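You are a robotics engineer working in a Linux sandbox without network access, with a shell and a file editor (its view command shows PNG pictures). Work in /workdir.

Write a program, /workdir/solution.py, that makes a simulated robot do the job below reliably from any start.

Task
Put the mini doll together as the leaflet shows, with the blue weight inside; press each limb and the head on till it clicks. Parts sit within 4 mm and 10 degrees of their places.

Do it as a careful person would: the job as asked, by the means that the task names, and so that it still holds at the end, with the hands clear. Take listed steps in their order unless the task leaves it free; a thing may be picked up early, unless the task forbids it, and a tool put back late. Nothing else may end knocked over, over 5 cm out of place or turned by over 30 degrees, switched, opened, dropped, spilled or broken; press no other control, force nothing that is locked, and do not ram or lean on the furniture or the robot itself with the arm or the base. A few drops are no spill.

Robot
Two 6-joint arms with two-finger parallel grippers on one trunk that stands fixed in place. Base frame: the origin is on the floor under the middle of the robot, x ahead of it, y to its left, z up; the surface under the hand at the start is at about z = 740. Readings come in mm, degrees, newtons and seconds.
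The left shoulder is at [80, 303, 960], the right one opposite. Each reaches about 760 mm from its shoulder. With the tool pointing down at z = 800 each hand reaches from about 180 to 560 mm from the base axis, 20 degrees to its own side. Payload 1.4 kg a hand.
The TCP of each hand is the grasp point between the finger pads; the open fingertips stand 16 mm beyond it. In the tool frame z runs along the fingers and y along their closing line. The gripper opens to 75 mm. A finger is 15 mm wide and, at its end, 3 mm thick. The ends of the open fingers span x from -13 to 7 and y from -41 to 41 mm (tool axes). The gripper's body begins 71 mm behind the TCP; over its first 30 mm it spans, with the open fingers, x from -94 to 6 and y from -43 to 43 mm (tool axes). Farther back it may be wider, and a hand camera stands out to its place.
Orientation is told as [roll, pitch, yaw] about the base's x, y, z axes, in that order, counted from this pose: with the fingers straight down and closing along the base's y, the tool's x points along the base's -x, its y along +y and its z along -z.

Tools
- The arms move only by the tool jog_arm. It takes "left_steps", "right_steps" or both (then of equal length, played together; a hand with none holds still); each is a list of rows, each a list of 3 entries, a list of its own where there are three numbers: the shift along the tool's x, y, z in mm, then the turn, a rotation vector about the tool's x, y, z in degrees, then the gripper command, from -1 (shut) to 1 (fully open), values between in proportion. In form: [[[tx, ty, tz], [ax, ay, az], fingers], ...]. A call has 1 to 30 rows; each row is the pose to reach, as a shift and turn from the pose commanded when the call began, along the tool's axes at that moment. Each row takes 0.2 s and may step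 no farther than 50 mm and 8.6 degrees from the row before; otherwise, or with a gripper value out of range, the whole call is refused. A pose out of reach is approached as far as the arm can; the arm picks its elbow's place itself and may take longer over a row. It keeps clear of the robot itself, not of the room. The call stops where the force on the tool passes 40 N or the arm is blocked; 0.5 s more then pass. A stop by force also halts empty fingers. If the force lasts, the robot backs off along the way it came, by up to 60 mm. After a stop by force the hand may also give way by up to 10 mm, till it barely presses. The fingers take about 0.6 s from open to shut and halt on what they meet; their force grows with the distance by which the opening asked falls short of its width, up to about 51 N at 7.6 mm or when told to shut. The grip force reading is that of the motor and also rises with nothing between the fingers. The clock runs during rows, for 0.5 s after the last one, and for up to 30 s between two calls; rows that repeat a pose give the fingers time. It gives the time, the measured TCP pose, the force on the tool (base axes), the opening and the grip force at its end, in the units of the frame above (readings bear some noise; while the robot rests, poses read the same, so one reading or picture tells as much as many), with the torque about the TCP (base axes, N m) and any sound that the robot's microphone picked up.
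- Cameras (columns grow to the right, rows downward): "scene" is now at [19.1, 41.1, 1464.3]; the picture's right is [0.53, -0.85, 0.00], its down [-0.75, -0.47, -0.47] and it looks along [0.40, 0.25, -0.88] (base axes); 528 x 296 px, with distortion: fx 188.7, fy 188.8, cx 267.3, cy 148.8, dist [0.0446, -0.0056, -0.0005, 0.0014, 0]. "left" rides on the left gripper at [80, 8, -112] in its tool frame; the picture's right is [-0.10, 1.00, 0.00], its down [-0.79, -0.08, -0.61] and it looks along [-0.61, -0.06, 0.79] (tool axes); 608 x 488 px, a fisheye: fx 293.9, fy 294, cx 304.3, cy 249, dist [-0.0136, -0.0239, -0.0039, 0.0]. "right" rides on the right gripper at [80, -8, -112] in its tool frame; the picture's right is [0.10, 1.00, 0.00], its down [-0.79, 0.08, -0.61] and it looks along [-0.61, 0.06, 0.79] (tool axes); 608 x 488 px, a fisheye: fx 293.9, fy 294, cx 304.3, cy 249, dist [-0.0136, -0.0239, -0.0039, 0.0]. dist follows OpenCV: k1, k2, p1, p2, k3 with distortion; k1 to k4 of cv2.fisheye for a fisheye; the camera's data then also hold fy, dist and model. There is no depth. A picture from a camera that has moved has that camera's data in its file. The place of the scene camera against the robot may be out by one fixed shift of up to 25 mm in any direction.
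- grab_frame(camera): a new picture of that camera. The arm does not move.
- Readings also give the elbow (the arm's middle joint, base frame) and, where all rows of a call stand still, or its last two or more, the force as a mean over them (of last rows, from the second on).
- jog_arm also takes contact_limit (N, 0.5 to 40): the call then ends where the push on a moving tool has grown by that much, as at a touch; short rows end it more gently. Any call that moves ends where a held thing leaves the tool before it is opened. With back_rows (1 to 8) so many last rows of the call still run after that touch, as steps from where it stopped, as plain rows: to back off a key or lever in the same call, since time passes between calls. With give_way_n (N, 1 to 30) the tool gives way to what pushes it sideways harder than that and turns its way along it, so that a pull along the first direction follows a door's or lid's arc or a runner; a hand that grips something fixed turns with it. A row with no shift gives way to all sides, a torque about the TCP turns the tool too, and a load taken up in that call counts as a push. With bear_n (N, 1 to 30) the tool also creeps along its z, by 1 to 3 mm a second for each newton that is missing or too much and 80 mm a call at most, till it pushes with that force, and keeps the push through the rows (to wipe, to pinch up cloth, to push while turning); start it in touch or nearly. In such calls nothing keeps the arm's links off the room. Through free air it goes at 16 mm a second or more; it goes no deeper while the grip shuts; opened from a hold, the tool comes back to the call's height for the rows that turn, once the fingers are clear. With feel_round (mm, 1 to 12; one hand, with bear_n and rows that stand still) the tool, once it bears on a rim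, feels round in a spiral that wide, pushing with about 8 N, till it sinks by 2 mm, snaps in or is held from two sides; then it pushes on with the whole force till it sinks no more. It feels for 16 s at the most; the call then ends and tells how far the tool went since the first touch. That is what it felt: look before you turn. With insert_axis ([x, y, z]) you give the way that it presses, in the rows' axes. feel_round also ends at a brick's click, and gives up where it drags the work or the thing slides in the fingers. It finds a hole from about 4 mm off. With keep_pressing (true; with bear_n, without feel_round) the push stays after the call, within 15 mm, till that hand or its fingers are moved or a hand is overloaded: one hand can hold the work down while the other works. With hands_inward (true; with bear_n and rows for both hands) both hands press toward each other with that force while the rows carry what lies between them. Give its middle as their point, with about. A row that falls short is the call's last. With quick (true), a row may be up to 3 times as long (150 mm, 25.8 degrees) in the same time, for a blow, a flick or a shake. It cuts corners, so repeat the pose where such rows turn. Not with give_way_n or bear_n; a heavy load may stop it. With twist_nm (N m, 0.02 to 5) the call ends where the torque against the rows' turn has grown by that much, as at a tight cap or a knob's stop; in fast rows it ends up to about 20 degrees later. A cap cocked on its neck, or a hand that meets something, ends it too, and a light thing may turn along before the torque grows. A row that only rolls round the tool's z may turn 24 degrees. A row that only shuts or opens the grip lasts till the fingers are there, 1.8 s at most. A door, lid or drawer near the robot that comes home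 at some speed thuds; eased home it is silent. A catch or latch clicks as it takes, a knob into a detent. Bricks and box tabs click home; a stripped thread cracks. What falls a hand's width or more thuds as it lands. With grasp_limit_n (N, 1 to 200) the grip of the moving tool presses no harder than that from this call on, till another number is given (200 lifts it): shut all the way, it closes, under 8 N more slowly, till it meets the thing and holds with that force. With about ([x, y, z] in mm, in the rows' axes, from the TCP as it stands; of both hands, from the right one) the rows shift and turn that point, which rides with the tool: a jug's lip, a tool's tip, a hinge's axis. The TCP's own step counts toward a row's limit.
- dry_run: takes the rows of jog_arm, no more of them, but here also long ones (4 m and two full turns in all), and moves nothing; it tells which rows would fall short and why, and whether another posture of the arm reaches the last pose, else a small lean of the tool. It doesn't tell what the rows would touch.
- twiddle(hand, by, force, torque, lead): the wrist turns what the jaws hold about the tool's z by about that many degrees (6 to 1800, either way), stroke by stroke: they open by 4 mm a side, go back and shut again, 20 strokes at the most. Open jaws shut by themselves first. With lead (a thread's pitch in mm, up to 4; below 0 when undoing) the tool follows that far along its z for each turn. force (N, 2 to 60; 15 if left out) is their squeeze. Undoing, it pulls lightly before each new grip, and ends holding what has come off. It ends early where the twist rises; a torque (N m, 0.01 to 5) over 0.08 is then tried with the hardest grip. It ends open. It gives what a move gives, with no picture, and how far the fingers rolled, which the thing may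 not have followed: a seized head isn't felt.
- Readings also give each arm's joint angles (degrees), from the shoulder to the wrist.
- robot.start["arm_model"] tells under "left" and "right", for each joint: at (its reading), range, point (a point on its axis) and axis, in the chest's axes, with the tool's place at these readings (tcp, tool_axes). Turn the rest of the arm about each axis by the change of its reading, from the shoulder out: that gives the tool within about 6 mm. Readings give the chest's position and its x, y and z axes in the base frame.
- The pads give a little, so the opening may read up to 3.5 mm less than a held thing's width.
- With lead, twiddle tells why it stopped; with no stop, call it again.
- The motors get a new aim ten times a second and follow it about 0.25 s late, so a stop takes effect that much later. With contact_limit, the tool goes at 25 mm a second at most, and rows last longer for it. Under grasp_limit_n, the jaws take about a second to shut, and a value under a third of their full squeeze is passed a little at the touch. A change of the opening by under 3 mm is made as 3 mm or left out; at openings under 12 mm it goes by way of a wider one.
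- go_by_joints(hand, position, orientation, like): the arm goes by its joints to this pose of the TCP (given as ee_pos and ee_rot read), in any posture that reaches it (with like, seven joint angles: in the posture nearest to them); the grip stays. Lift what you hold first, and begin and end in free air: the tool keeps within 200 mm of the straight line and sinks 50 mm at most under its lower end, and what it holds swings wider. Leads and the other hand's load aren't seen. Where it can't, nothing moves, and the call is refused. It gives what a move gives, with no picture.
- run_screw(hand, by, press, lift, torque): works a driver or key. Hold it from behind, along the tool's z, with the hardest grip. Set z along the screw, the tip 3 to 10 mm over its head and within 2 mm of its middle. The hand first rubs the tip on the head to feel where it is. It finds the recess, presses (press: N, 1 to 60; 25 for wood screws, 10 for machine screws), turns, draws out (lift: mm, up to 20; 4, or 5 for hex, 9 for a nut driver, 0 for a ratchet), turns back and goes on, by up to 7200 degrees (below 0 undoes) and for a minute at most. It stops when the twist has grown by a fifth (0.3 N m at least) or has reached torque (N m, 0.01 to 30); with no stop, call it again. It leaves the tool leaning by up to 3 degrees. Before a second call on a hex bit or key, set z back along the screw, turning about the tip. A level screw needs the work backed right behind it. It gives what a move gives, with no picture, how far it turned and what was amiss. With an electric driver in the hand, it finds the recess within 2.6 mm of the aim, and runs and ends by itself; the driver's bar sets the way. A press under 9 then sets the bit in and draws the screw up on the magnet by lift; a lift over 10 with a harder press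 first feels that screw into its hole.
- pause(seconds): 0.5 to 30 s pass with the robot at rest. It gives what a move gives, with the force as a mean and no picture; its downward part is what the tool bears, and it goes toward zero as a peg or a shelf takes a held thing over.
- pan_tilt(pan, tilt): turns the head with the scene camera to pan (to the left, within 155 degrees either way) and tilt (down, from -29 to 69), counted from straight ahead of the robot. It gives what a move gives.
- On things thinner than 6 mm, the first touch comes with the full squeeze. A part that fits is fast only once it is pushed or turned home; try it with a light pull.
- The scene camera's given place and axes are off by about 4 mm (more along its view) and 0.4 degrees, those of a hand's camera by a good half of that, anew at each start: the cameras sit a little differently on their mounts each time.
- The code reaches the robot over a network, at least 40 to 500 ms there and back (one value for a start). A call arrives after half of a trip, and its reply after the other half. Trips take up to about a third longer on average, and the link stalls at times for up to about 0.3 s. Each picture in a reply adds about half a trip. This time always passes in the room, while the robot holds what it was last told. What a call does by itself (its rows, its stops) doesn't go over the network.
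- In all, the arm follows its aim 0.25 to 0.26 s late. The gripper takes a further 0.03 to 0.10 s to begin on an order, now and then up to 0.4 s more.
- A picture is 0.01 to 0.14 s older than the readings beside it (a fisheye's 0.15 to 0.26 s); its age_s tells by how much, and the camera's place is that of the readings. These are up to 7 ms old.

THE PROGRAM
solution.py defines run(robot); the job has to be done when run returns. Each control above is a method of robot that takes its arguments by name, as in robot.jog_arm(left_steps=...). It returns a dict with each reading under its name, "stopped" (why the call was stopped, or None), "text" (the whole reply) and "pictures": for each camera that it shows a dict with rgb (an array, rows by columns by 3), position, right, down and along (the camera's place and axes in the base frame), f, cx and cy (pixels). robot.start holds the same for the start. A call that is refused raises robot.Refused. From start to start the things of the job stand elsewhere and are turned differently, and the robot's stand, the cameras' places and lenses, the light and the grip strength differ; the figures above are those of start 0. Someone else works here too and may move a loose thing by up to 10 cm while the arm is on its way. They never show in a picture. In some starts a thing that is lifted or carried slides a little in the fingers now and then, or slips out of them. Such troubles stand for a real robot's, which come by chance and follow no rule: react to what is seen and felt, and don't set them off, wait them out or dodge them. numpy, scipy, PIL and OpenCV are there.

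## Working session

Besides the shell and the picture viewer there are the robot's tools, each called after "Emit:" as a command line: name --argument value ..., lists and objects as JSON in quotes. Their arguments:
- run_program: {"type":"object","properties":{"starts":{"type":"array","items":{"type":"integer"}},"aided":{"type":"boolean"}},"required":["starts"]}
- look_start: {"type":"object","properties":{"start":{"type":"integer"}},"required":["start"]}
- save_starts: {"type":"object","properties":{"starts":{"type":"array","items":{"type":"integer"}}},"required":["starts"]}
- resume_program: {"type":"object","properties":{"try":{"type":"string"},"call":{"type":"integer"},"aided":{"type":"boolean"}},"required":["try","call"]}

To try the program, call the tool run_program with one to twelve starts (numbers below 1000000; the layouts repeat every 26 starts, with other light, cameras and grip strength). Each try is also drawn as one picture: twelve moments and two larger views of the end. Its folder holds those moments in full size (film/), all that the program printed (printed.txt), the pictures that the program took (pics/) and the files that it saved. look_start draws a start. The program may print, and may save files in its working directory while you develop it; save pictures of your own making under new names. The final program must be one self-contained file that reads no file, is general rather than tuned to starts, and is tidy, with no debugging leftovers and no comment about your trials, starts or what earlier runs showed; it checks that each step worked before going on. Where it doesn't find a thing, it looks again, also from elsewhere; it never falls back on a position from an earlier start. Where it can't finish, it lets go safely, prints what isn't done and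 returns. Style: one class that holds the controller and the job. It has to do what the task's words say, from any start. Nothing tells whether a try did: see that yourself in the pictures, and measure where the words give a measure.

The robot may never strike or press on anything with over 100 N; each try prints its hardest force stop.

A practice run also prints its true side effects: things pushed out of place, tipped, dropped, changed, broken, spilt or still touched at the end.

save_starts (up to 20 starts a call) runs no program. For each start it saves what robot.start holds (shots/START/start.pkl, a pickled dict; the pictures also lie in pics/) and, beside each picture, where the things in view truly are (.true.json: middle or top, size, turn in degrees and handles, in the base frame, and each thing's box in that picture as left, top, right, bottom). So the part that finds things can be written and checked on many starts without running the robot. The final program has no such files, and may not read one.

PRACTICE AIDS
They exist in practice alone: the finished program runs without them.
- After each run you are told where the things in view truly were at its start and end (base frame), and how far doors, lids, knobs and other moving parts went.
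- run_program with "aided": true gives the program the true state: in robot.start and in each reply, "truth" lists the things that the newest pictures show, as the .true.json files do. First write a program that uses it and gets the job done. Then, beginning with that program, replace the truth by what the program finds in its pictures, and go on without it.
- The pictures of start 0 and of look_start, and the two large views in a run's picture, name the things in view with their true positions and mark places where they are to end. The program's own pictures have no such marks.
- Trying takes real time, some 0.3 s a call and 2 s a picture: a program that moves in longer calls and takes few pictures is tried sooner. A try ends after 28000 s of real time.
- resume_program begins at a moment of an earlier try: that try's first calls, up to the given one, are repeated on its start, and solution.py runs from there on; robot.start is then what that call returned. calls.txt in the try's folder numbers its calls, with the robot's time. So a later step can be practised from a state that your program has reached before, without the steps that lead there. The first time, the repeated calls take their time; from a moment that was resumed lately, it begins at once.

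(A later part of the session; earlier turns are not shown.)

```bash
cd /workdir; ls -la . src dev; wc -l src/*.py; cat build.sh resume.sh
```

```text
.:
total 116
drwxr-xr-x 11 agent agent  4096 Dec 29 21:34 .
drwxr-xr-x 22 root  root   4096 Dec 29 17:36 ..
-rwxr-xr-x  1 agent agent    64 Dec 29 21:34 build.sh
drwxr-xr-x  2 agent agent  4096 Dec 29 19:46 dbg
drwxr-xr-x  2 agent agent  4096 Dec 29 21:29 dev
drwxr-xr-x  2 agent agent  4096 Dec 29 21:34 old
drwxr-xr-x  2 agent agent  4096 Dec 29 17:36 pics
-rwxr-xr-x  1 agent agent   346 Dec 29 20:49 resume.sh
drwxr-xr-x 54 agent agent  4096 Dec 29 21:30 runs
drwxr-xr-x 32 agent agent  4096 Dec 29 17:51 shots
-rw-r--r--  1 agent agent 61521 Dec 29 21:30 solution.py
drwxr-xr-x  2 agent agent  4096 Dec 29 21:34 src
drwxr-xr-x  3 agent agent  4096 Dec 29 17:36 start0
drwxr-xr-x  2 agent agent  4096 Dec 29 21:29 tmp

dev:
total 144
drwxr-xr-x  2 agent agent  4096 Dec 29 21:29 .
drwxr-xr-x 11 agent agent  4096 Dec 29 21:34 ..
-rw-r--r--  1 agent agent  4047 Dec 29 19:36 ba.py
-rw-r--r--  1 agent agent  5030 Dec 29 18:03 base.py
-rw-r--r--  1 agent agent   764 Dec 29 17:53 e1.py
-rw-r--r--  1 agent agent   613 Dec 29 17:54 e2.py
-rw-r--r--  1 agent agent  1198 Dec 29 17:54 e3.py
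-rw-r--r--  1 agent agent  1218 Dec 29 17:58 e4.py
-rw-r--r--  1 agent agent  4827 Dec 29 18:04 e5.py
-rw-r--r--  1 agent agent  1792 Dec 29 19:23 e6.py
-rw-r--r--  1 agent agent 10943 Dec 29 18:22 eng.py
-rw-r--r--  1 agent agent  3444 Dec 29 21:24 off.py
-rw-r--r--  1 agent agent   248 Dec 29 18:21 sf2.py
-rw-r--r--  1 agent agent  3891 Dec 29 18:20 shapefit.py
-rw-r--r--  1 agent agent  3970 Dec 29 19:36 shapes.py
-rw-r--r--  1 agent agent   745 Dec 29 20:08 show.py
-rw-r--r--  1 agent agent   322 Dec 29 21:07 sv.py
-rw-r--r--  1 agent agent   387 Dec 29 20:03 t1.py
-rw-r--r--  1 agent agent  1069 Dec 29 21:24 t10.py
-rw-r--r--  1 agent agent  2371 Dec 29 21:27 t11.py
-rw-r--r--  1 agent agent  1399 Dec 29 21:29 t12.py
-rw-r--r--  1 agent agent   561 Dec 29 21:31 t13.py
-rw-r--r--  1 agent agent   248 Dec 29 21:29 t14.py
-rw-r--r--  1 agent agent   988 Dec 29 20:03 t2.py
-rw-r--r--  1 agent agent  1068 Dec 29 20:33 t3.py
-rw-r--r--  1 agent agent   919 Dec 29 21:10 t4.py
-rw-r--r--  1 agent agent  1611 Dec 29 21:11 t5.py
-rw-r--r--  1 agent agent   285 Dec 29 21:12 t6.py
-rw-r--r--  1 agent agent  1174 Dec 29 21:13 t7.py
-rw-r--r--  1 agent agent   644 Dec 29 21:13 t8.py
-rw-r--r--  1 agent agent   961 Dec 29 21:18 t9.py
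-rw-r--r--  1 agent agent  2132 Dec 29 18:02 vis.py

src:
total 184
drwxr-xr-x  2 agent agent  4096 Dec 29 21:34 .
drwxr-xr-x 11 agent agent  4096 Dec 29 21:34 ..
-rw-r--r--  1 agent agent  7925 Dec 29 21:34 a_geometry.py
-rw-r--r--  1 agent agent 10568 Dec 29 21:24 b_models.py
-rw-r--r--  1 agent agent 15600 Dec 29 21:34 c_vision.py
-rw-r--r--  1 agent agent  6543 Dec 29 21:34 d_plan.py
-rw-r--r--  1 agent agent  2782 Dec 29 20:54 e12.py
-rw-r--r--  1 agent agent  4838 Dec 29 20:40 e9.py
-rw-r--r--  1 agent agent 23843 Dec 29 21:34 k_core.py
-rw-r--r--  1 agent agent 10377 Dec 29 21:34 l_room.py
-rw-r--r--  1 agent agent 13132 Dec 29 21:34 m_plan.py
-rw-r--r--  1 agent agent  4605 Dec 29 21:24 x_dev.py
-rw-r--r--  1 agent agent 59551 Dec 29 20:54 z_blob.py
   212 src/a_geometry.py
   201 src/b_models.py
   286 src/c_vision.py
   119 src/d_plan.py
    37 src/e12.py
    74 src/e9.py
   433 src/k_core.py
   178 src/l_room.py
   219 src/m_plan.py
    83 src/x_dev.py
     3 src/z_blob.py
  1845 total
#!/bin/sh
cd /workdir/src; cat [a-w]_*.py "$@" > ../solution.py
#!/bin/sh
# resume.sh RUN STATE files...
r=$(ls -d runs/$1* | head -1); f=$(find $r -name "$2.pkl" | head -1); shift; shift
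python3 -c "import base64,zlib;print('\nimport base64,zlib\nBLOB=zlib.decompress(base64.b64decode(%r))'%base64.b64encode(zlib.compress(open('$f','rb').read())).decode())" > src/z_blob.py
./build.sh x_dev.py z_blob.py "$@"
```

```bash
cd /workdir; cat src/a_geometry.py src/b_models.py
```

```text
"""Puts the mini doll together: weight, legs, arms, head and soother.

Millimetres, degrees and newtons throughout. A pose is a 4 x 4 matrix, a twist
is a shift followed by a rotation vector.
"""
from types import SimpleNamespace

import cv2
import numpy as np
from scipy import ndimage
from scipy.interpolate import PchipInterpolator
from scipy.spatial import ConvexHull

RAD = np.pi / 180
TABLE = 740.0
UP = np.array([0.0, 0.0, 1.0])


class Record(SimpleNamespace):
    """Plain data that equals only itself."""
    __eq__, __ne__, __hash__ = object.__eq__, object.__ne__, object.__hash__


# ------------------------------------------------------------------ geometry

def norm(v):
    return np.linalg.norm(v, axis=-1)


def unit(v):
    return np.asarray(v, float) / (norm(v)[..., None] + 1e-12)


def wrap(angle):
    return (angle + 180) % 360 - 180


def azimuth(v):
    return np.arctan2(v[..., 1], v[..., 0]) / RAD


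def turn(axis, angle):
    """Pose(s) of a rotation about the x (0), y (1) or z (2) axis."""
    angle = np.asarray(angle, float) * RAD
    i, j = (axis + 1) % 3, (axis + 2) % 3
    m = np.zeros(angle.shape + (4, 4))
    m[..., axis, axis] = m[..., 3, 3] = 1
    m[..., i, i] = m[..., j, j] = np.cos(angle)
    m[..., j, i] = np.sin(angle)
    m[..., i, j] = -np.sin(angle)
    return m


def shift(*p):
    """Pose(s) of a shift, given as one vector or as x, y, z."""
    p = np.asarray(p[0], float) if len(p) == 1 else np.stack(np.broadcast_arrays(*p), -1)
    m = np.zeros(p.shape[:-1] + (4, 4)) + np.eye(4)
    m[..., :3, 3] = p
    return m


def raised(m, height):
    return shift(0, 0, height) @ m


def inverse(m):
    return np.linalg.inv(m)


def apply(m, p):
    return np.asarray(p, float) @ np.swapaxes(m[..., :3, :3], -1, -2) + (
        m[..., None, :3, 3] if np.ndim(p) > 1 else m[..., :3, 3])


def moved_balls(m, balls):
    """Balls, as rows of x, y, z and radius, at the pose(s) m."""
    centres = apply(m, balls[..., :3])
    return np.concatenate([centres, np.broadcast_to(balls[..., 3:], centres.shape[:-1] + (1,))], -1)


def pose_of(twist):
    m = shift(twist[:3])
    m[:3, :3] = cv2.Rodrigues(np.asarray(twist[3:], float) * RAD)[0]
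    return m


def twist_of(m):
    return np.r_[m[:3, 3], cv2.Rodrigues(m[:3, :3].copy())[0].ravel() / RAD]


def about(centre, twist):
    """Pose that shifts a point and turns about it."""
    return shift(centre) @ pose_of(twist) @ shift(-np.asarray(centre))


def twist_about(centre, m):
    return twist_of(shift(-np.asarray(centre)) @ m @ shift(centre))


def adjoint(m):
    """Takes twists from the frame m to the frame in which m is given."""
    a = np.zeros((6, 6))
    a[:3, :3] = a[3:, 3:] = m[:3, :3]
    a[:3, 3:] = np.cross(m[:3, 3], m[:3, :3].T).T * RAD
    return a


def between(a, b, n):
    """n poses on the straight way from a to b, ending at b."""
    step = twist_of(inverse(a) @ b)
    return np.array([a @ pose_of(step * k / n) for k in range(1, n + 1)])


# ------------------------------------------------------------------ the arms

SIDE = {"left": 1, "right": -1}
OTHER = {"left": "right", "right": "left"}
DOWN = np.diag([-1.0, 1.0, -1.0, 1.0])
JOINT_LOW = np.array([-148, -88, 18, -88, 2, -118.0])
JOINT_HIGH = np.array([173, 118, 175, 88, 178, 118.0])
STIFFNESS = np.array([80, 80, 80, 10, 10, 10.0]) * RAD     # N m per degree
DEAD_BAND = np.array([0.25, 0.5, 0.45, 0.35, 0.42, 0.33])     # lag of a joint by friction
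WRIST_TO_TCP = np.array([44, 0, 166.3])
OPEN = 75.0
FINGERS = 44                                               # so many of a hand's balls are its fingers
STAND = np.array([[-300, -428, 800], [165, 428, 872.0]])   # the plate that carries the arms


def tool_pose(point, tilt, heading):
    """Fingers down, tilted towards the heading, closing level across it."""
    return shift(point) @ turn(2, heading) @ turn(1, -np.asarray(tilt)) @ DOWN


def links(hand, q):
    """Frames of the six joints and of the tool."""
    s, q = SIDE[hand], np.moveaxis(np.asarray(q, float), -1, 0)
    frames = [shift(60, 300 * s, 960) @ turn(2, -s * q[0])]
    for step in (shift(20, 0, 0) @ turn(1, q[1]), shift(0, 0, 264) @ turn(1, q[2] - 90),
                 shift(245, 0, 60) @ turn(1, q[3] - 90),
                 shift(0, 0, -74) @ turn(0, s * (q[4] - 90)), turn(2, s * q[5]),
                 DOWN @ shift(WRIST_TO_TCP)):
        frames.append(frames[-1] @ step)
    return frames


def forward(hand, q):
    return links(hand, q)[-1]


def joint_twists(hand, q):
    """Twist about the base's origin of a degree of each joint, as columns."""
    s = SIDE[hand]
    frames = links(hand, q)
    axes = np.array([f[:3, i] * sign for f, i, sign in
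                     zip(frames, (2, 1, 1, 1, 0, 2), (-s, 1, 1, 1, s, s))])
    points = np.array([f[:3, 3] for f in frames[:6]])
    return np.hstack([np.cross(points, axes) * RAD, axes]).T


def backward(hand, tool):
    """Joint angles for the tool pose(s); out of reach, the elbow comes out below its limit."""
    s = SIDE[hand]
    wrist = apply(tool, -WRIST_TO_TCP) - [60, 300 * s, 960]
    swing = azimuth(wrist)
    r = turn(2, -swing) @ tool @ DOWN
    pitch = np.arctan2(r[..., 0, 2], r[..., 2, 2])
    x = np.hypot(wrist[..., 0], wrist[..., 1]) + 74 * np.sin(pitch) - 20
    z = wrist[..., 2] + 74 * np.cos(pitch)
    upper, lower = 264, np.hypot(245, 60)
    bend = np.arccos(np.clip((x * x + z * z - upper ** 2 - lower ** 2) / (2 * upper * lower), -1, 1))
    q2 = (np.arctan2(x, z) - np.arctan2(lower * np.sin(bend), upper + lower * np.cos(bend))) / RAD
    q3 = (bend + np.arctan2(60, 245)) / RAD
    return np.stack([-s * swing, q2, q3, wrap(pitch / RAD - q2 - q3 + 180),
                     90 - s * np.arcsin(np.clip(r[..., 1, 2], -1, 1)) / RAD,
                     s * np.arctan2(r[..., 1, 0], r[..., 1, 1]) / RAD], -1)


def joint_margin(q):
    return np.minimum(q - JOINT_LOW, JOINT_HIGH - q).min(-1)


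def hand_balls(opening):
    """Balls (x, y, z, radius) in the tool frame that cover the hand; the fingers come first."""
    finger = [(4, 1.5, 12.5, 3.6), (3, 2, 7, 4.2), (-2, 2, 7, 4.2), (2.5, 2.5, 0, 4.8), (-6, 2.5, 0, 5.5),
              (2, 3, -9, 5.5), (-6, 3, -9, 6), (-14, 3, -9, 6), (1, 4.5, -20, 7), (-11, 4.5, -20, 7.5),
              (-22, 4, -20, 7), (-1, 7, -33, 9), (-17, 7, -33, 10), (-33, 6, -33, 9), (-3, 11, -50, 12),
              (-24, 11, -50, 13), (-46, 9, -48, 11), (-66, 9, -56, 10), (-86, 9, -62, 10),
              (-4, 11, -65, 11), (-26, 11, -65, 12), (-48, 11, -65, 12)]
    balls = [(x, s * (y + opening / 2), z, r) for s in (1, -1) for x, y, z, r in finger]
    balls += [(x, y, -80, 16) for x in (-8, -32, -56, -80) for y in (-32, -11, 11, 32)]
    balls += [(-44, 0, z, 33) for z in (-105, -135, -165)] + [(-85, 0, -103, 24)]
    balls += [(83, 0, -116, 22), (58, 0, -122, 11), (38, 0, -124, 11), (16, 0, -126, 12), (-4, 0, -128, 12)]
    return np.array(balls, float)


def arm_balls(hand, q):
    """Balls that cover the upper arm and the forearm."""
    joints = np.stack([frame[..., :3, 3] for frame in links(hand, q)[1:5]], -2)
    blend = np.array([np.interp(np.r_[0:2.01:0.25, 3], range(4), row) for row in np.eye(4)]).T
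    centres = blend @ joints
    return np.concatenate([centres, np.full(centres.shape[:-1] + (1,), 42.0)], -1)


def hand_hulls(opening):
    """Planes of the convex pieces of the hand that can hide things, in the tool frame."""
    pieces = [[(x, y, z) for x in (-94, 8) for y in (-50, 50) for z in (-57, -95)],
              [(x, y, z) for x in (-80, -12) for y in (-32, 32) for z in (-95, -230)],
              [(x, y, z) for x in (-20, 72) for y in (-10, 10) for z in (-115, -135)]]
    edge = [(8.5, 17.5, 4), (-2, 17.5, 4), (8.5, -10, 9), (8.5, -57, 25), (-68, -57, 22)]
    for s in (1, -1):
        pieces.append([(x, s * (opening / 2 + y), z) for x, z, thick in edge for y in (-1, thick)])
    return [ConvexHull(p).equations for p in pieces]


# ------------------------------------------------------- shapes of the parts
# The torso, head, weight and soother stand on their origin, with x to the doll's
# front. A limb has its origin in the mouth of its socket, x away from the torso.

SKIN, WHITE, HAIR, BLUE, TEAL, HOLE = range(1, 7)
VOXEL = 0.7


def smooth(rows, n):
    k = np.arange(len(rows))
    return PchipInterpolator(k, np.asarray(rows, float))(np.linspace(0, k[-1], n * k[-1] + 1))


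def loft(centres, u, v, n):
    """Closed grid of points through rings with these centres and half axes."""
    a = np.arange(n)[:, None] * 2 * np.pi / n
    grid = centres[:, None] + (1 + (np.pi / n) ** 2 / 3) * (np.cos(a) * u[:, None] + np.sin(a) * v[:, None])
    ends = [centres[i] + (grid[i] - centres[i]) * 0.01 for i in (0, -1)]
    return np.concatenate([ends[0][None], grid, ends[1][None]])


def lathe(rows, n):
    """Rings about z from rows of z, half x[, half y[, centre x]]."""
    rows = np.asarray(rows, float).T
    zero = 0 * rows[0]
    return loft(np.c_[rows[3] if len(rows) > 3 else zero, zero, rows[0]],
                np.c_[rows[1], zero, zero], np.c_[zero, rows[min(2, len(rows) - 1)], zero], n)


def egg(centre, radii, n=20):
    a = np.linspace(0.12, np.pi - 0.12, n // 2 + 1)
    return lathe(np.c_[-np.cos(a), np.sin(a)], n) * radii + centre


def stud(seat, radius):
    """A flat boss with its white peg."""
    rows = [(-10, radius), (-5, radius), (-2.5, radius), (-0.6, radius), (0, radius - 0.6),
            (0, 4.62), (2.4, 4.6), (4.8, 4.6), (7.1, 3.3)]
    return apply(seat @ turn(1, 90), lathe(rows, 28)), [SKIN] * 6 + [WHITE] * 4


HIP = {s: shift(24.55, 15.8 * s, 14.8) @ turn(2, 22.25 * s) for s in (1, -1)}
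SHOULDER = {s: shift(2.94, 28.15 * s, 67.9) @ turn(2, 76.64 * s) for s in (1, -1)}


def torso_shape():
    nappy = smooth([(2, 22.83, 25.82), (9.9, 24.13, 27.95), (17.9, 24.79, 28.53),
                    (26.8, 25.75, 29.13), (35.68, 24.98, 28.96)], 3)
    chest = smooth([(35.98, 24.73, 28.31), (44.7, 24.11, 28.04), (55.6, 23.45, 27.19),
                    (66.5, 22.52, 26.55), (74.5, 21.98, 24.87), (80.4, 21.29, 22.99),
                    (85.4, 18.1, 18.48), (88.4, 16.29, 16.03)], 3)
    neck = [(91.4, 13.73, 13.73), (94.3, 13.73, 13.73), (95.3, 12.22, 12.22), (95.3, 11.13, 11.13)]
    body = lathe(np.vstack([nappy, chest, neck]), 72)
    colours = [WHITE] * (len(nappy) + 1) + [SKIN] * (len(chest) + 3) + [HOLE]
    return ([(body, colours)] + [stud(seat, 12.24) for seat in HIP.values()]
            + [stud(seat, 10.26) for seat in SHOULDER.values()])


def leg_shape():
    rows = smooth([(0, 13.6, 13.63, 0), (6.9, 13.83, 13.85, 0), (14.7, 13.86, 13.92, -0.09),
                   (23.6, 13.69, 13.6, -0.12), (32.4, 12.25, 12.33, -0.85), (41.3, 11.32, 11.08, -1.95),
                   (49.2, 10.56, 10.59, -3), (57, 9.33, 9.26, -3.88), (64.9, 8.02, 7.97, -4.9),
                   (72.7, 7.09, 7.06, -5.77)], 4)
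    shank = apply(turn(1, 90) @ turn(2, 180), lathe(np.vstack([(0, 4.8, 4.8, 0), rows]), 40))
    return [(shank, [HOLE] + [SKIN] * (len(rows) + 1)),
            (egg((74.24, 0, 3.31), (6.27, 8.66, 16.88), 32), SKIN),
            (egg((75.12, 0, 15.84), (2.98, 8.43, 4.53), 16), SKIN)]


def arm_shape(side):
    rows = smooth([(0, 0, 0, 10.65, 10.68, 0), (7.25, 0, 0, 10.73, 10.82, 0),
                   (14.49, -0.09, 0.04, 10.97, 10.87, 2), (21.74, 0.67, 0.07, 10.52, 10.46, 12),
                   (29.2, 3.01, 0.11, 10.12, 9.94, 40), (29.61, 6.16, 0.24, 9.83, 9.68, 68),
                   (32.79, 18.63, 0.59, 8.42, 8.25, 78), (35.37, 27.95, 0.86, 7.46, 7.16, 80),
                   (36.46, 36.23, 1.29, 6.94, 6.67, 80), (36.36, 41.49, 1.44, 7.05, 8.04, 80)], 4)
    rows = np.vstack([(0, 0, 0, 4.8, 4.8, 0), rows])
    bend, zero = rows[:, 5] * RAD, 0 * rows[:, 0]
    limb = loft(rows[:, :3], np.c_[-np.sin(bend), np.cos(bend), zero] * rows[:, 3:4],
                np.c_[zero, zero, rows[:, 4]], 36)
    pieces = [(limb, [HOLE] + [SKIN] * len(rows)),
              (egg((36.41, 41.98, 1.39), (7.03, 8.98, 7.89)), SKIN),
              (egg((36.15, 48.15, 1.68), (5.22, 2.28, 9.05)), SKIN),
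              (egg((31.09, 44.75, 2.11), (3.77, 2.57, 5.21)), SKIN)]
    return [(grid * [1, -side, 1], colour) for grid, colour in pieces]


def head_shape():
    ball = egg((0, 0, 0), (1, 1, 1), 72)
    x, y, z = np.moveaxis(ball, 2, 0)
    bulge = -0.16 * x * z - 0.55 * z * (1 - z * z) - 0.08 * x * y * y + 0.6 * z * y * y
    skull = ball * ((29.93, 27.18, 30.61) + bulge[..., None]) + (1.12, 0, 36.43)
    pieces = [(lathe(np.c_[[0, 4, 8, 12, 17], np.linspace(17.72, 18.6, 5)], 48), SKIN), (skull, HAIR),
              (egg((9.14, 0, 22.37), (20.44, 22.37, 20.6), 48), SKIN),
              (egg((17.79, 0, 10.72), (6.76, 8.56, 8.96), 24), SKIN),
              (egg((28.52, 0, 27.36), (5.27, 4.53, 3.39), 16), SKIN),
              (egg((32.08, 0, 17.85), (2.96, 4.81, 2.63), 16), SKIN)]
    for s in (1, -1):
        pieces += [(egg((16.36, 10.66 * s, 21.24), (11.3, 10.26, 11.69), 24), SKIN),
                   (egg((0, 27 * s, 29.83), (4.78, 3.17, 7.06), 24), SKIN)]
    return pieces


def weight_shape():
    return [(lathe([(0, 9.4)] + [(z, 10.35) for z in np.linspace(1, 79.9, 21)] + [(80.9, 9.4)], 36), BLUE)]


def soother_shape():
    return [(lathe([(0, 10), (1.8, 10.16), (3.4, 6.8), (4.8, 4.55), (9.7, 4.3), (14.5, 4.1)], 32), TEAL)]


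def mesh_edges(grid, colours):
    """Per edge: middle, the normals and colours of its two faces, length, way across it."""
    beside = np.roll(grid, -1, 1)
    normal = unit(np.cross(beside[1:] - grid[:-1], grid[1:] - beside[:-1]))
    centre = (grid[1:] + grid[:-1] + beside[1:] + beside[:-1]) / 4
    normal *= np.sign(((centre - centre.mean((0, 1))) * normal).sum())
    along = [(grid[1:] + grid[:-1]) / 2, np.roll(normal, 1, 1), normal, colours, colours,
             norm(grid[1:] - grid[:-1]), centre - np.roll(centre, 1, 1)]
    around = [(grid + beside)[1:-1] / 2, normal[:-1], normal[1:], colours[:-1], colours[1:],
              norm(beside - grid)[1:-1], centre[1:] - centre[:-1]]
    return [np.concatenate([x.reshape(-1, *x.shape[2:]) for x in pair]) for pair in zip(along, around)]


def fill_voxels(model, grid, colours):
    points, labels = [], []
    closed = np.concatenate([grid, grid[:, :1]], 1)
    for a, b, colour in zip(closed, closed[1:], colours[:, 0]):
        band = np.linspace(a, b, int(norm(b - a).max() / VOXEL * 2) + 2)
        steps = int(norm(np.diff(band, axis=1)).max() / VOXEL * 2) + 2
        points.append(np.linspace(band[:, :-1], band[:, 1:], steps).reshape(-1, 3))
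        labels.append(np.full(len(points[-1]), colour))
    index = ((np.concatenate(points) - model.corner) / VOXEL).astype(int)
    low, high = index.min(0) - 1, index.max(0) + 2
    piece = np.zeros(high - low, np.uint8)
    piece[tuple((index - low).T)] = np.concatenate(labels)
    piece[ndimage.binary_fill_holes(piece > 0) & (piece == 0)] = np.bincount(colours.ravel()).argmax()
    room = model.voxels[tuple(map(slice, low, high))]
    room[room == 0] = piece[room == 0]


def build_model(pieces, balls):
    """Edges for the outline, voxels for what a part hides, balls for keeping clear of it."""
    pieces = [(grid, np.broadcast_to(np.reshape(colour, (-1, 1)), (len(grid) - 1, grid.shape[1])))
              for grid, colour in pieces]
    columns = [np.concatenate(c) for c in zip(*[mesh_edges(*piece) for piece in pieces])]
    model = Record(**dict(zip(("point", "normal1", "normal2", "colour1", "colour2", "length", "across"), columns)))
    low, high = model.point.min(0), model.point.max(0)
    model.middle, model.corner = (low + high) / 2, low - 3
    model.radius = norm(model.point - model.middle).max() + 1
    model.voxels = np.zeros(np.ceil((high - low + 6) / VOXEL).astype(int), np.uint8)
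    for piece in pieces:
        fill_voxels(model, *piece)
    model.balls = np.array(balls, float)
    solid = model.voxels > 0
    shell = np.random.default_rng(0).permutation(np.argwhere(solid & ~ndimage.binary_erosion(solid)))[:3500]
    model.cloud, model.cloud_colour = model.corner + VOXEL * (shell + 0.5), model.voxels[tuple(shell.T)]
    model.cloud_normal = -unit(np.stack(np.gradient(ndimage.gaussian_filter(solid * 1.0, 1.5)), -1)[tuple(shell.T)])
    model.hull = model.point[ConvexHull(model.point).vertices]
    model.colour = {BLUE: BLUE, TEAL: TEAL}.get(model.colour1[0], SKIN)
    return model


def build_models():
    pegs = [(*apply(seat, (2, 0, 0)), 6) for seat in (*HIP.values(), *SHOULDER.values())]
    models = {
        "torso": build_model(torso_shape(), [(0, y, z, r) for y in (-4, 4) for z, r in
                                             ((14, 25), (30, 26), (50, 24), (68, 22))] + [(0, 0, 85, 16)] + pegs),
        "leg": build_model(leg_shape(), [(6, 0, 0, 14), (21, 0, 0, 14), (36, 0, -1, 12), (49, 0, -3, 11),
                                         (61, 0, -4, 9), (73, 0, -4, 9), (74, 0, 11, 9)]),
        "head": build_model(head_shape(), [(1, 0, 36, 31), (0, 0, 8, 19), (16, 0, 20, 19)]),
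        "weight": build_model(weight_shape(), [(0, 0, z, 11.5) for z in np.linspace(7, 74, 6)]),
        "soother": build_model(soother_shape(), [(0, 0, 2, 10), (0, 0, 10, 5)])}
    head = models["head"]
    head.cloud_colour[head.cloud @ [-0.62, 0, 0.78] < 24] = SKIN
    for name, s in SIDE.items():
        models[name + " arm"] = build_model(arm_shape(s), [
            (5, 0, 0, 11), (16, 0, 0, 11), (28, -3 * s, 0, 10.5), (32, -16 * s, 0, 9),
            (35, -29 * s, 1, 8), (36, -42 * s, 1, 9)])
    return models


ROUND = ("weight", "soother")
REST = {"torso": np.eye(4), "head": np.eye(4), "weight": np.eye(4), "soother": np.eye(4), "leg": shift(0, 0, 13.6),
        **{name + " arm": shift(0, 0, 12.4) @ turn(1, 3.5) @ turn(0, 3.4 * s) for name, s in SIDE.items()}}


def ways_to_lie(kind, model, any_way):
    """Poses on a floor at z = 0, turned all round: as the part usually lies, or in any way."""
    if not any_way:
        return turn(2, np.arange(0, 360, 360 if kind in ROUND else 10)) @ REST[kind]
    if kind in ROUND:
        tilted = turn(1, [0, 60, 90, 120, 180])
    elif kind[-3:] in ("leg", "arm"):
        tilted = turn(0, np.arange(0, 360, 30))
    else:
        tilted = np.array([turn(1, tilt) @ turn(2, spin) for tilt in (0, 45, 90, 135, 180)
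                           for spin in range(0, 360, 30 if tilt % 180 else 360)])
    tilted = shift(0, 0, -apply(tilted, model.hull)[..., 2].min(1)) @ tilted
    return (turn(2, np.arange(0, 360, 15))[:, None] @ tilted).reshape(-1, 4, 4)
```

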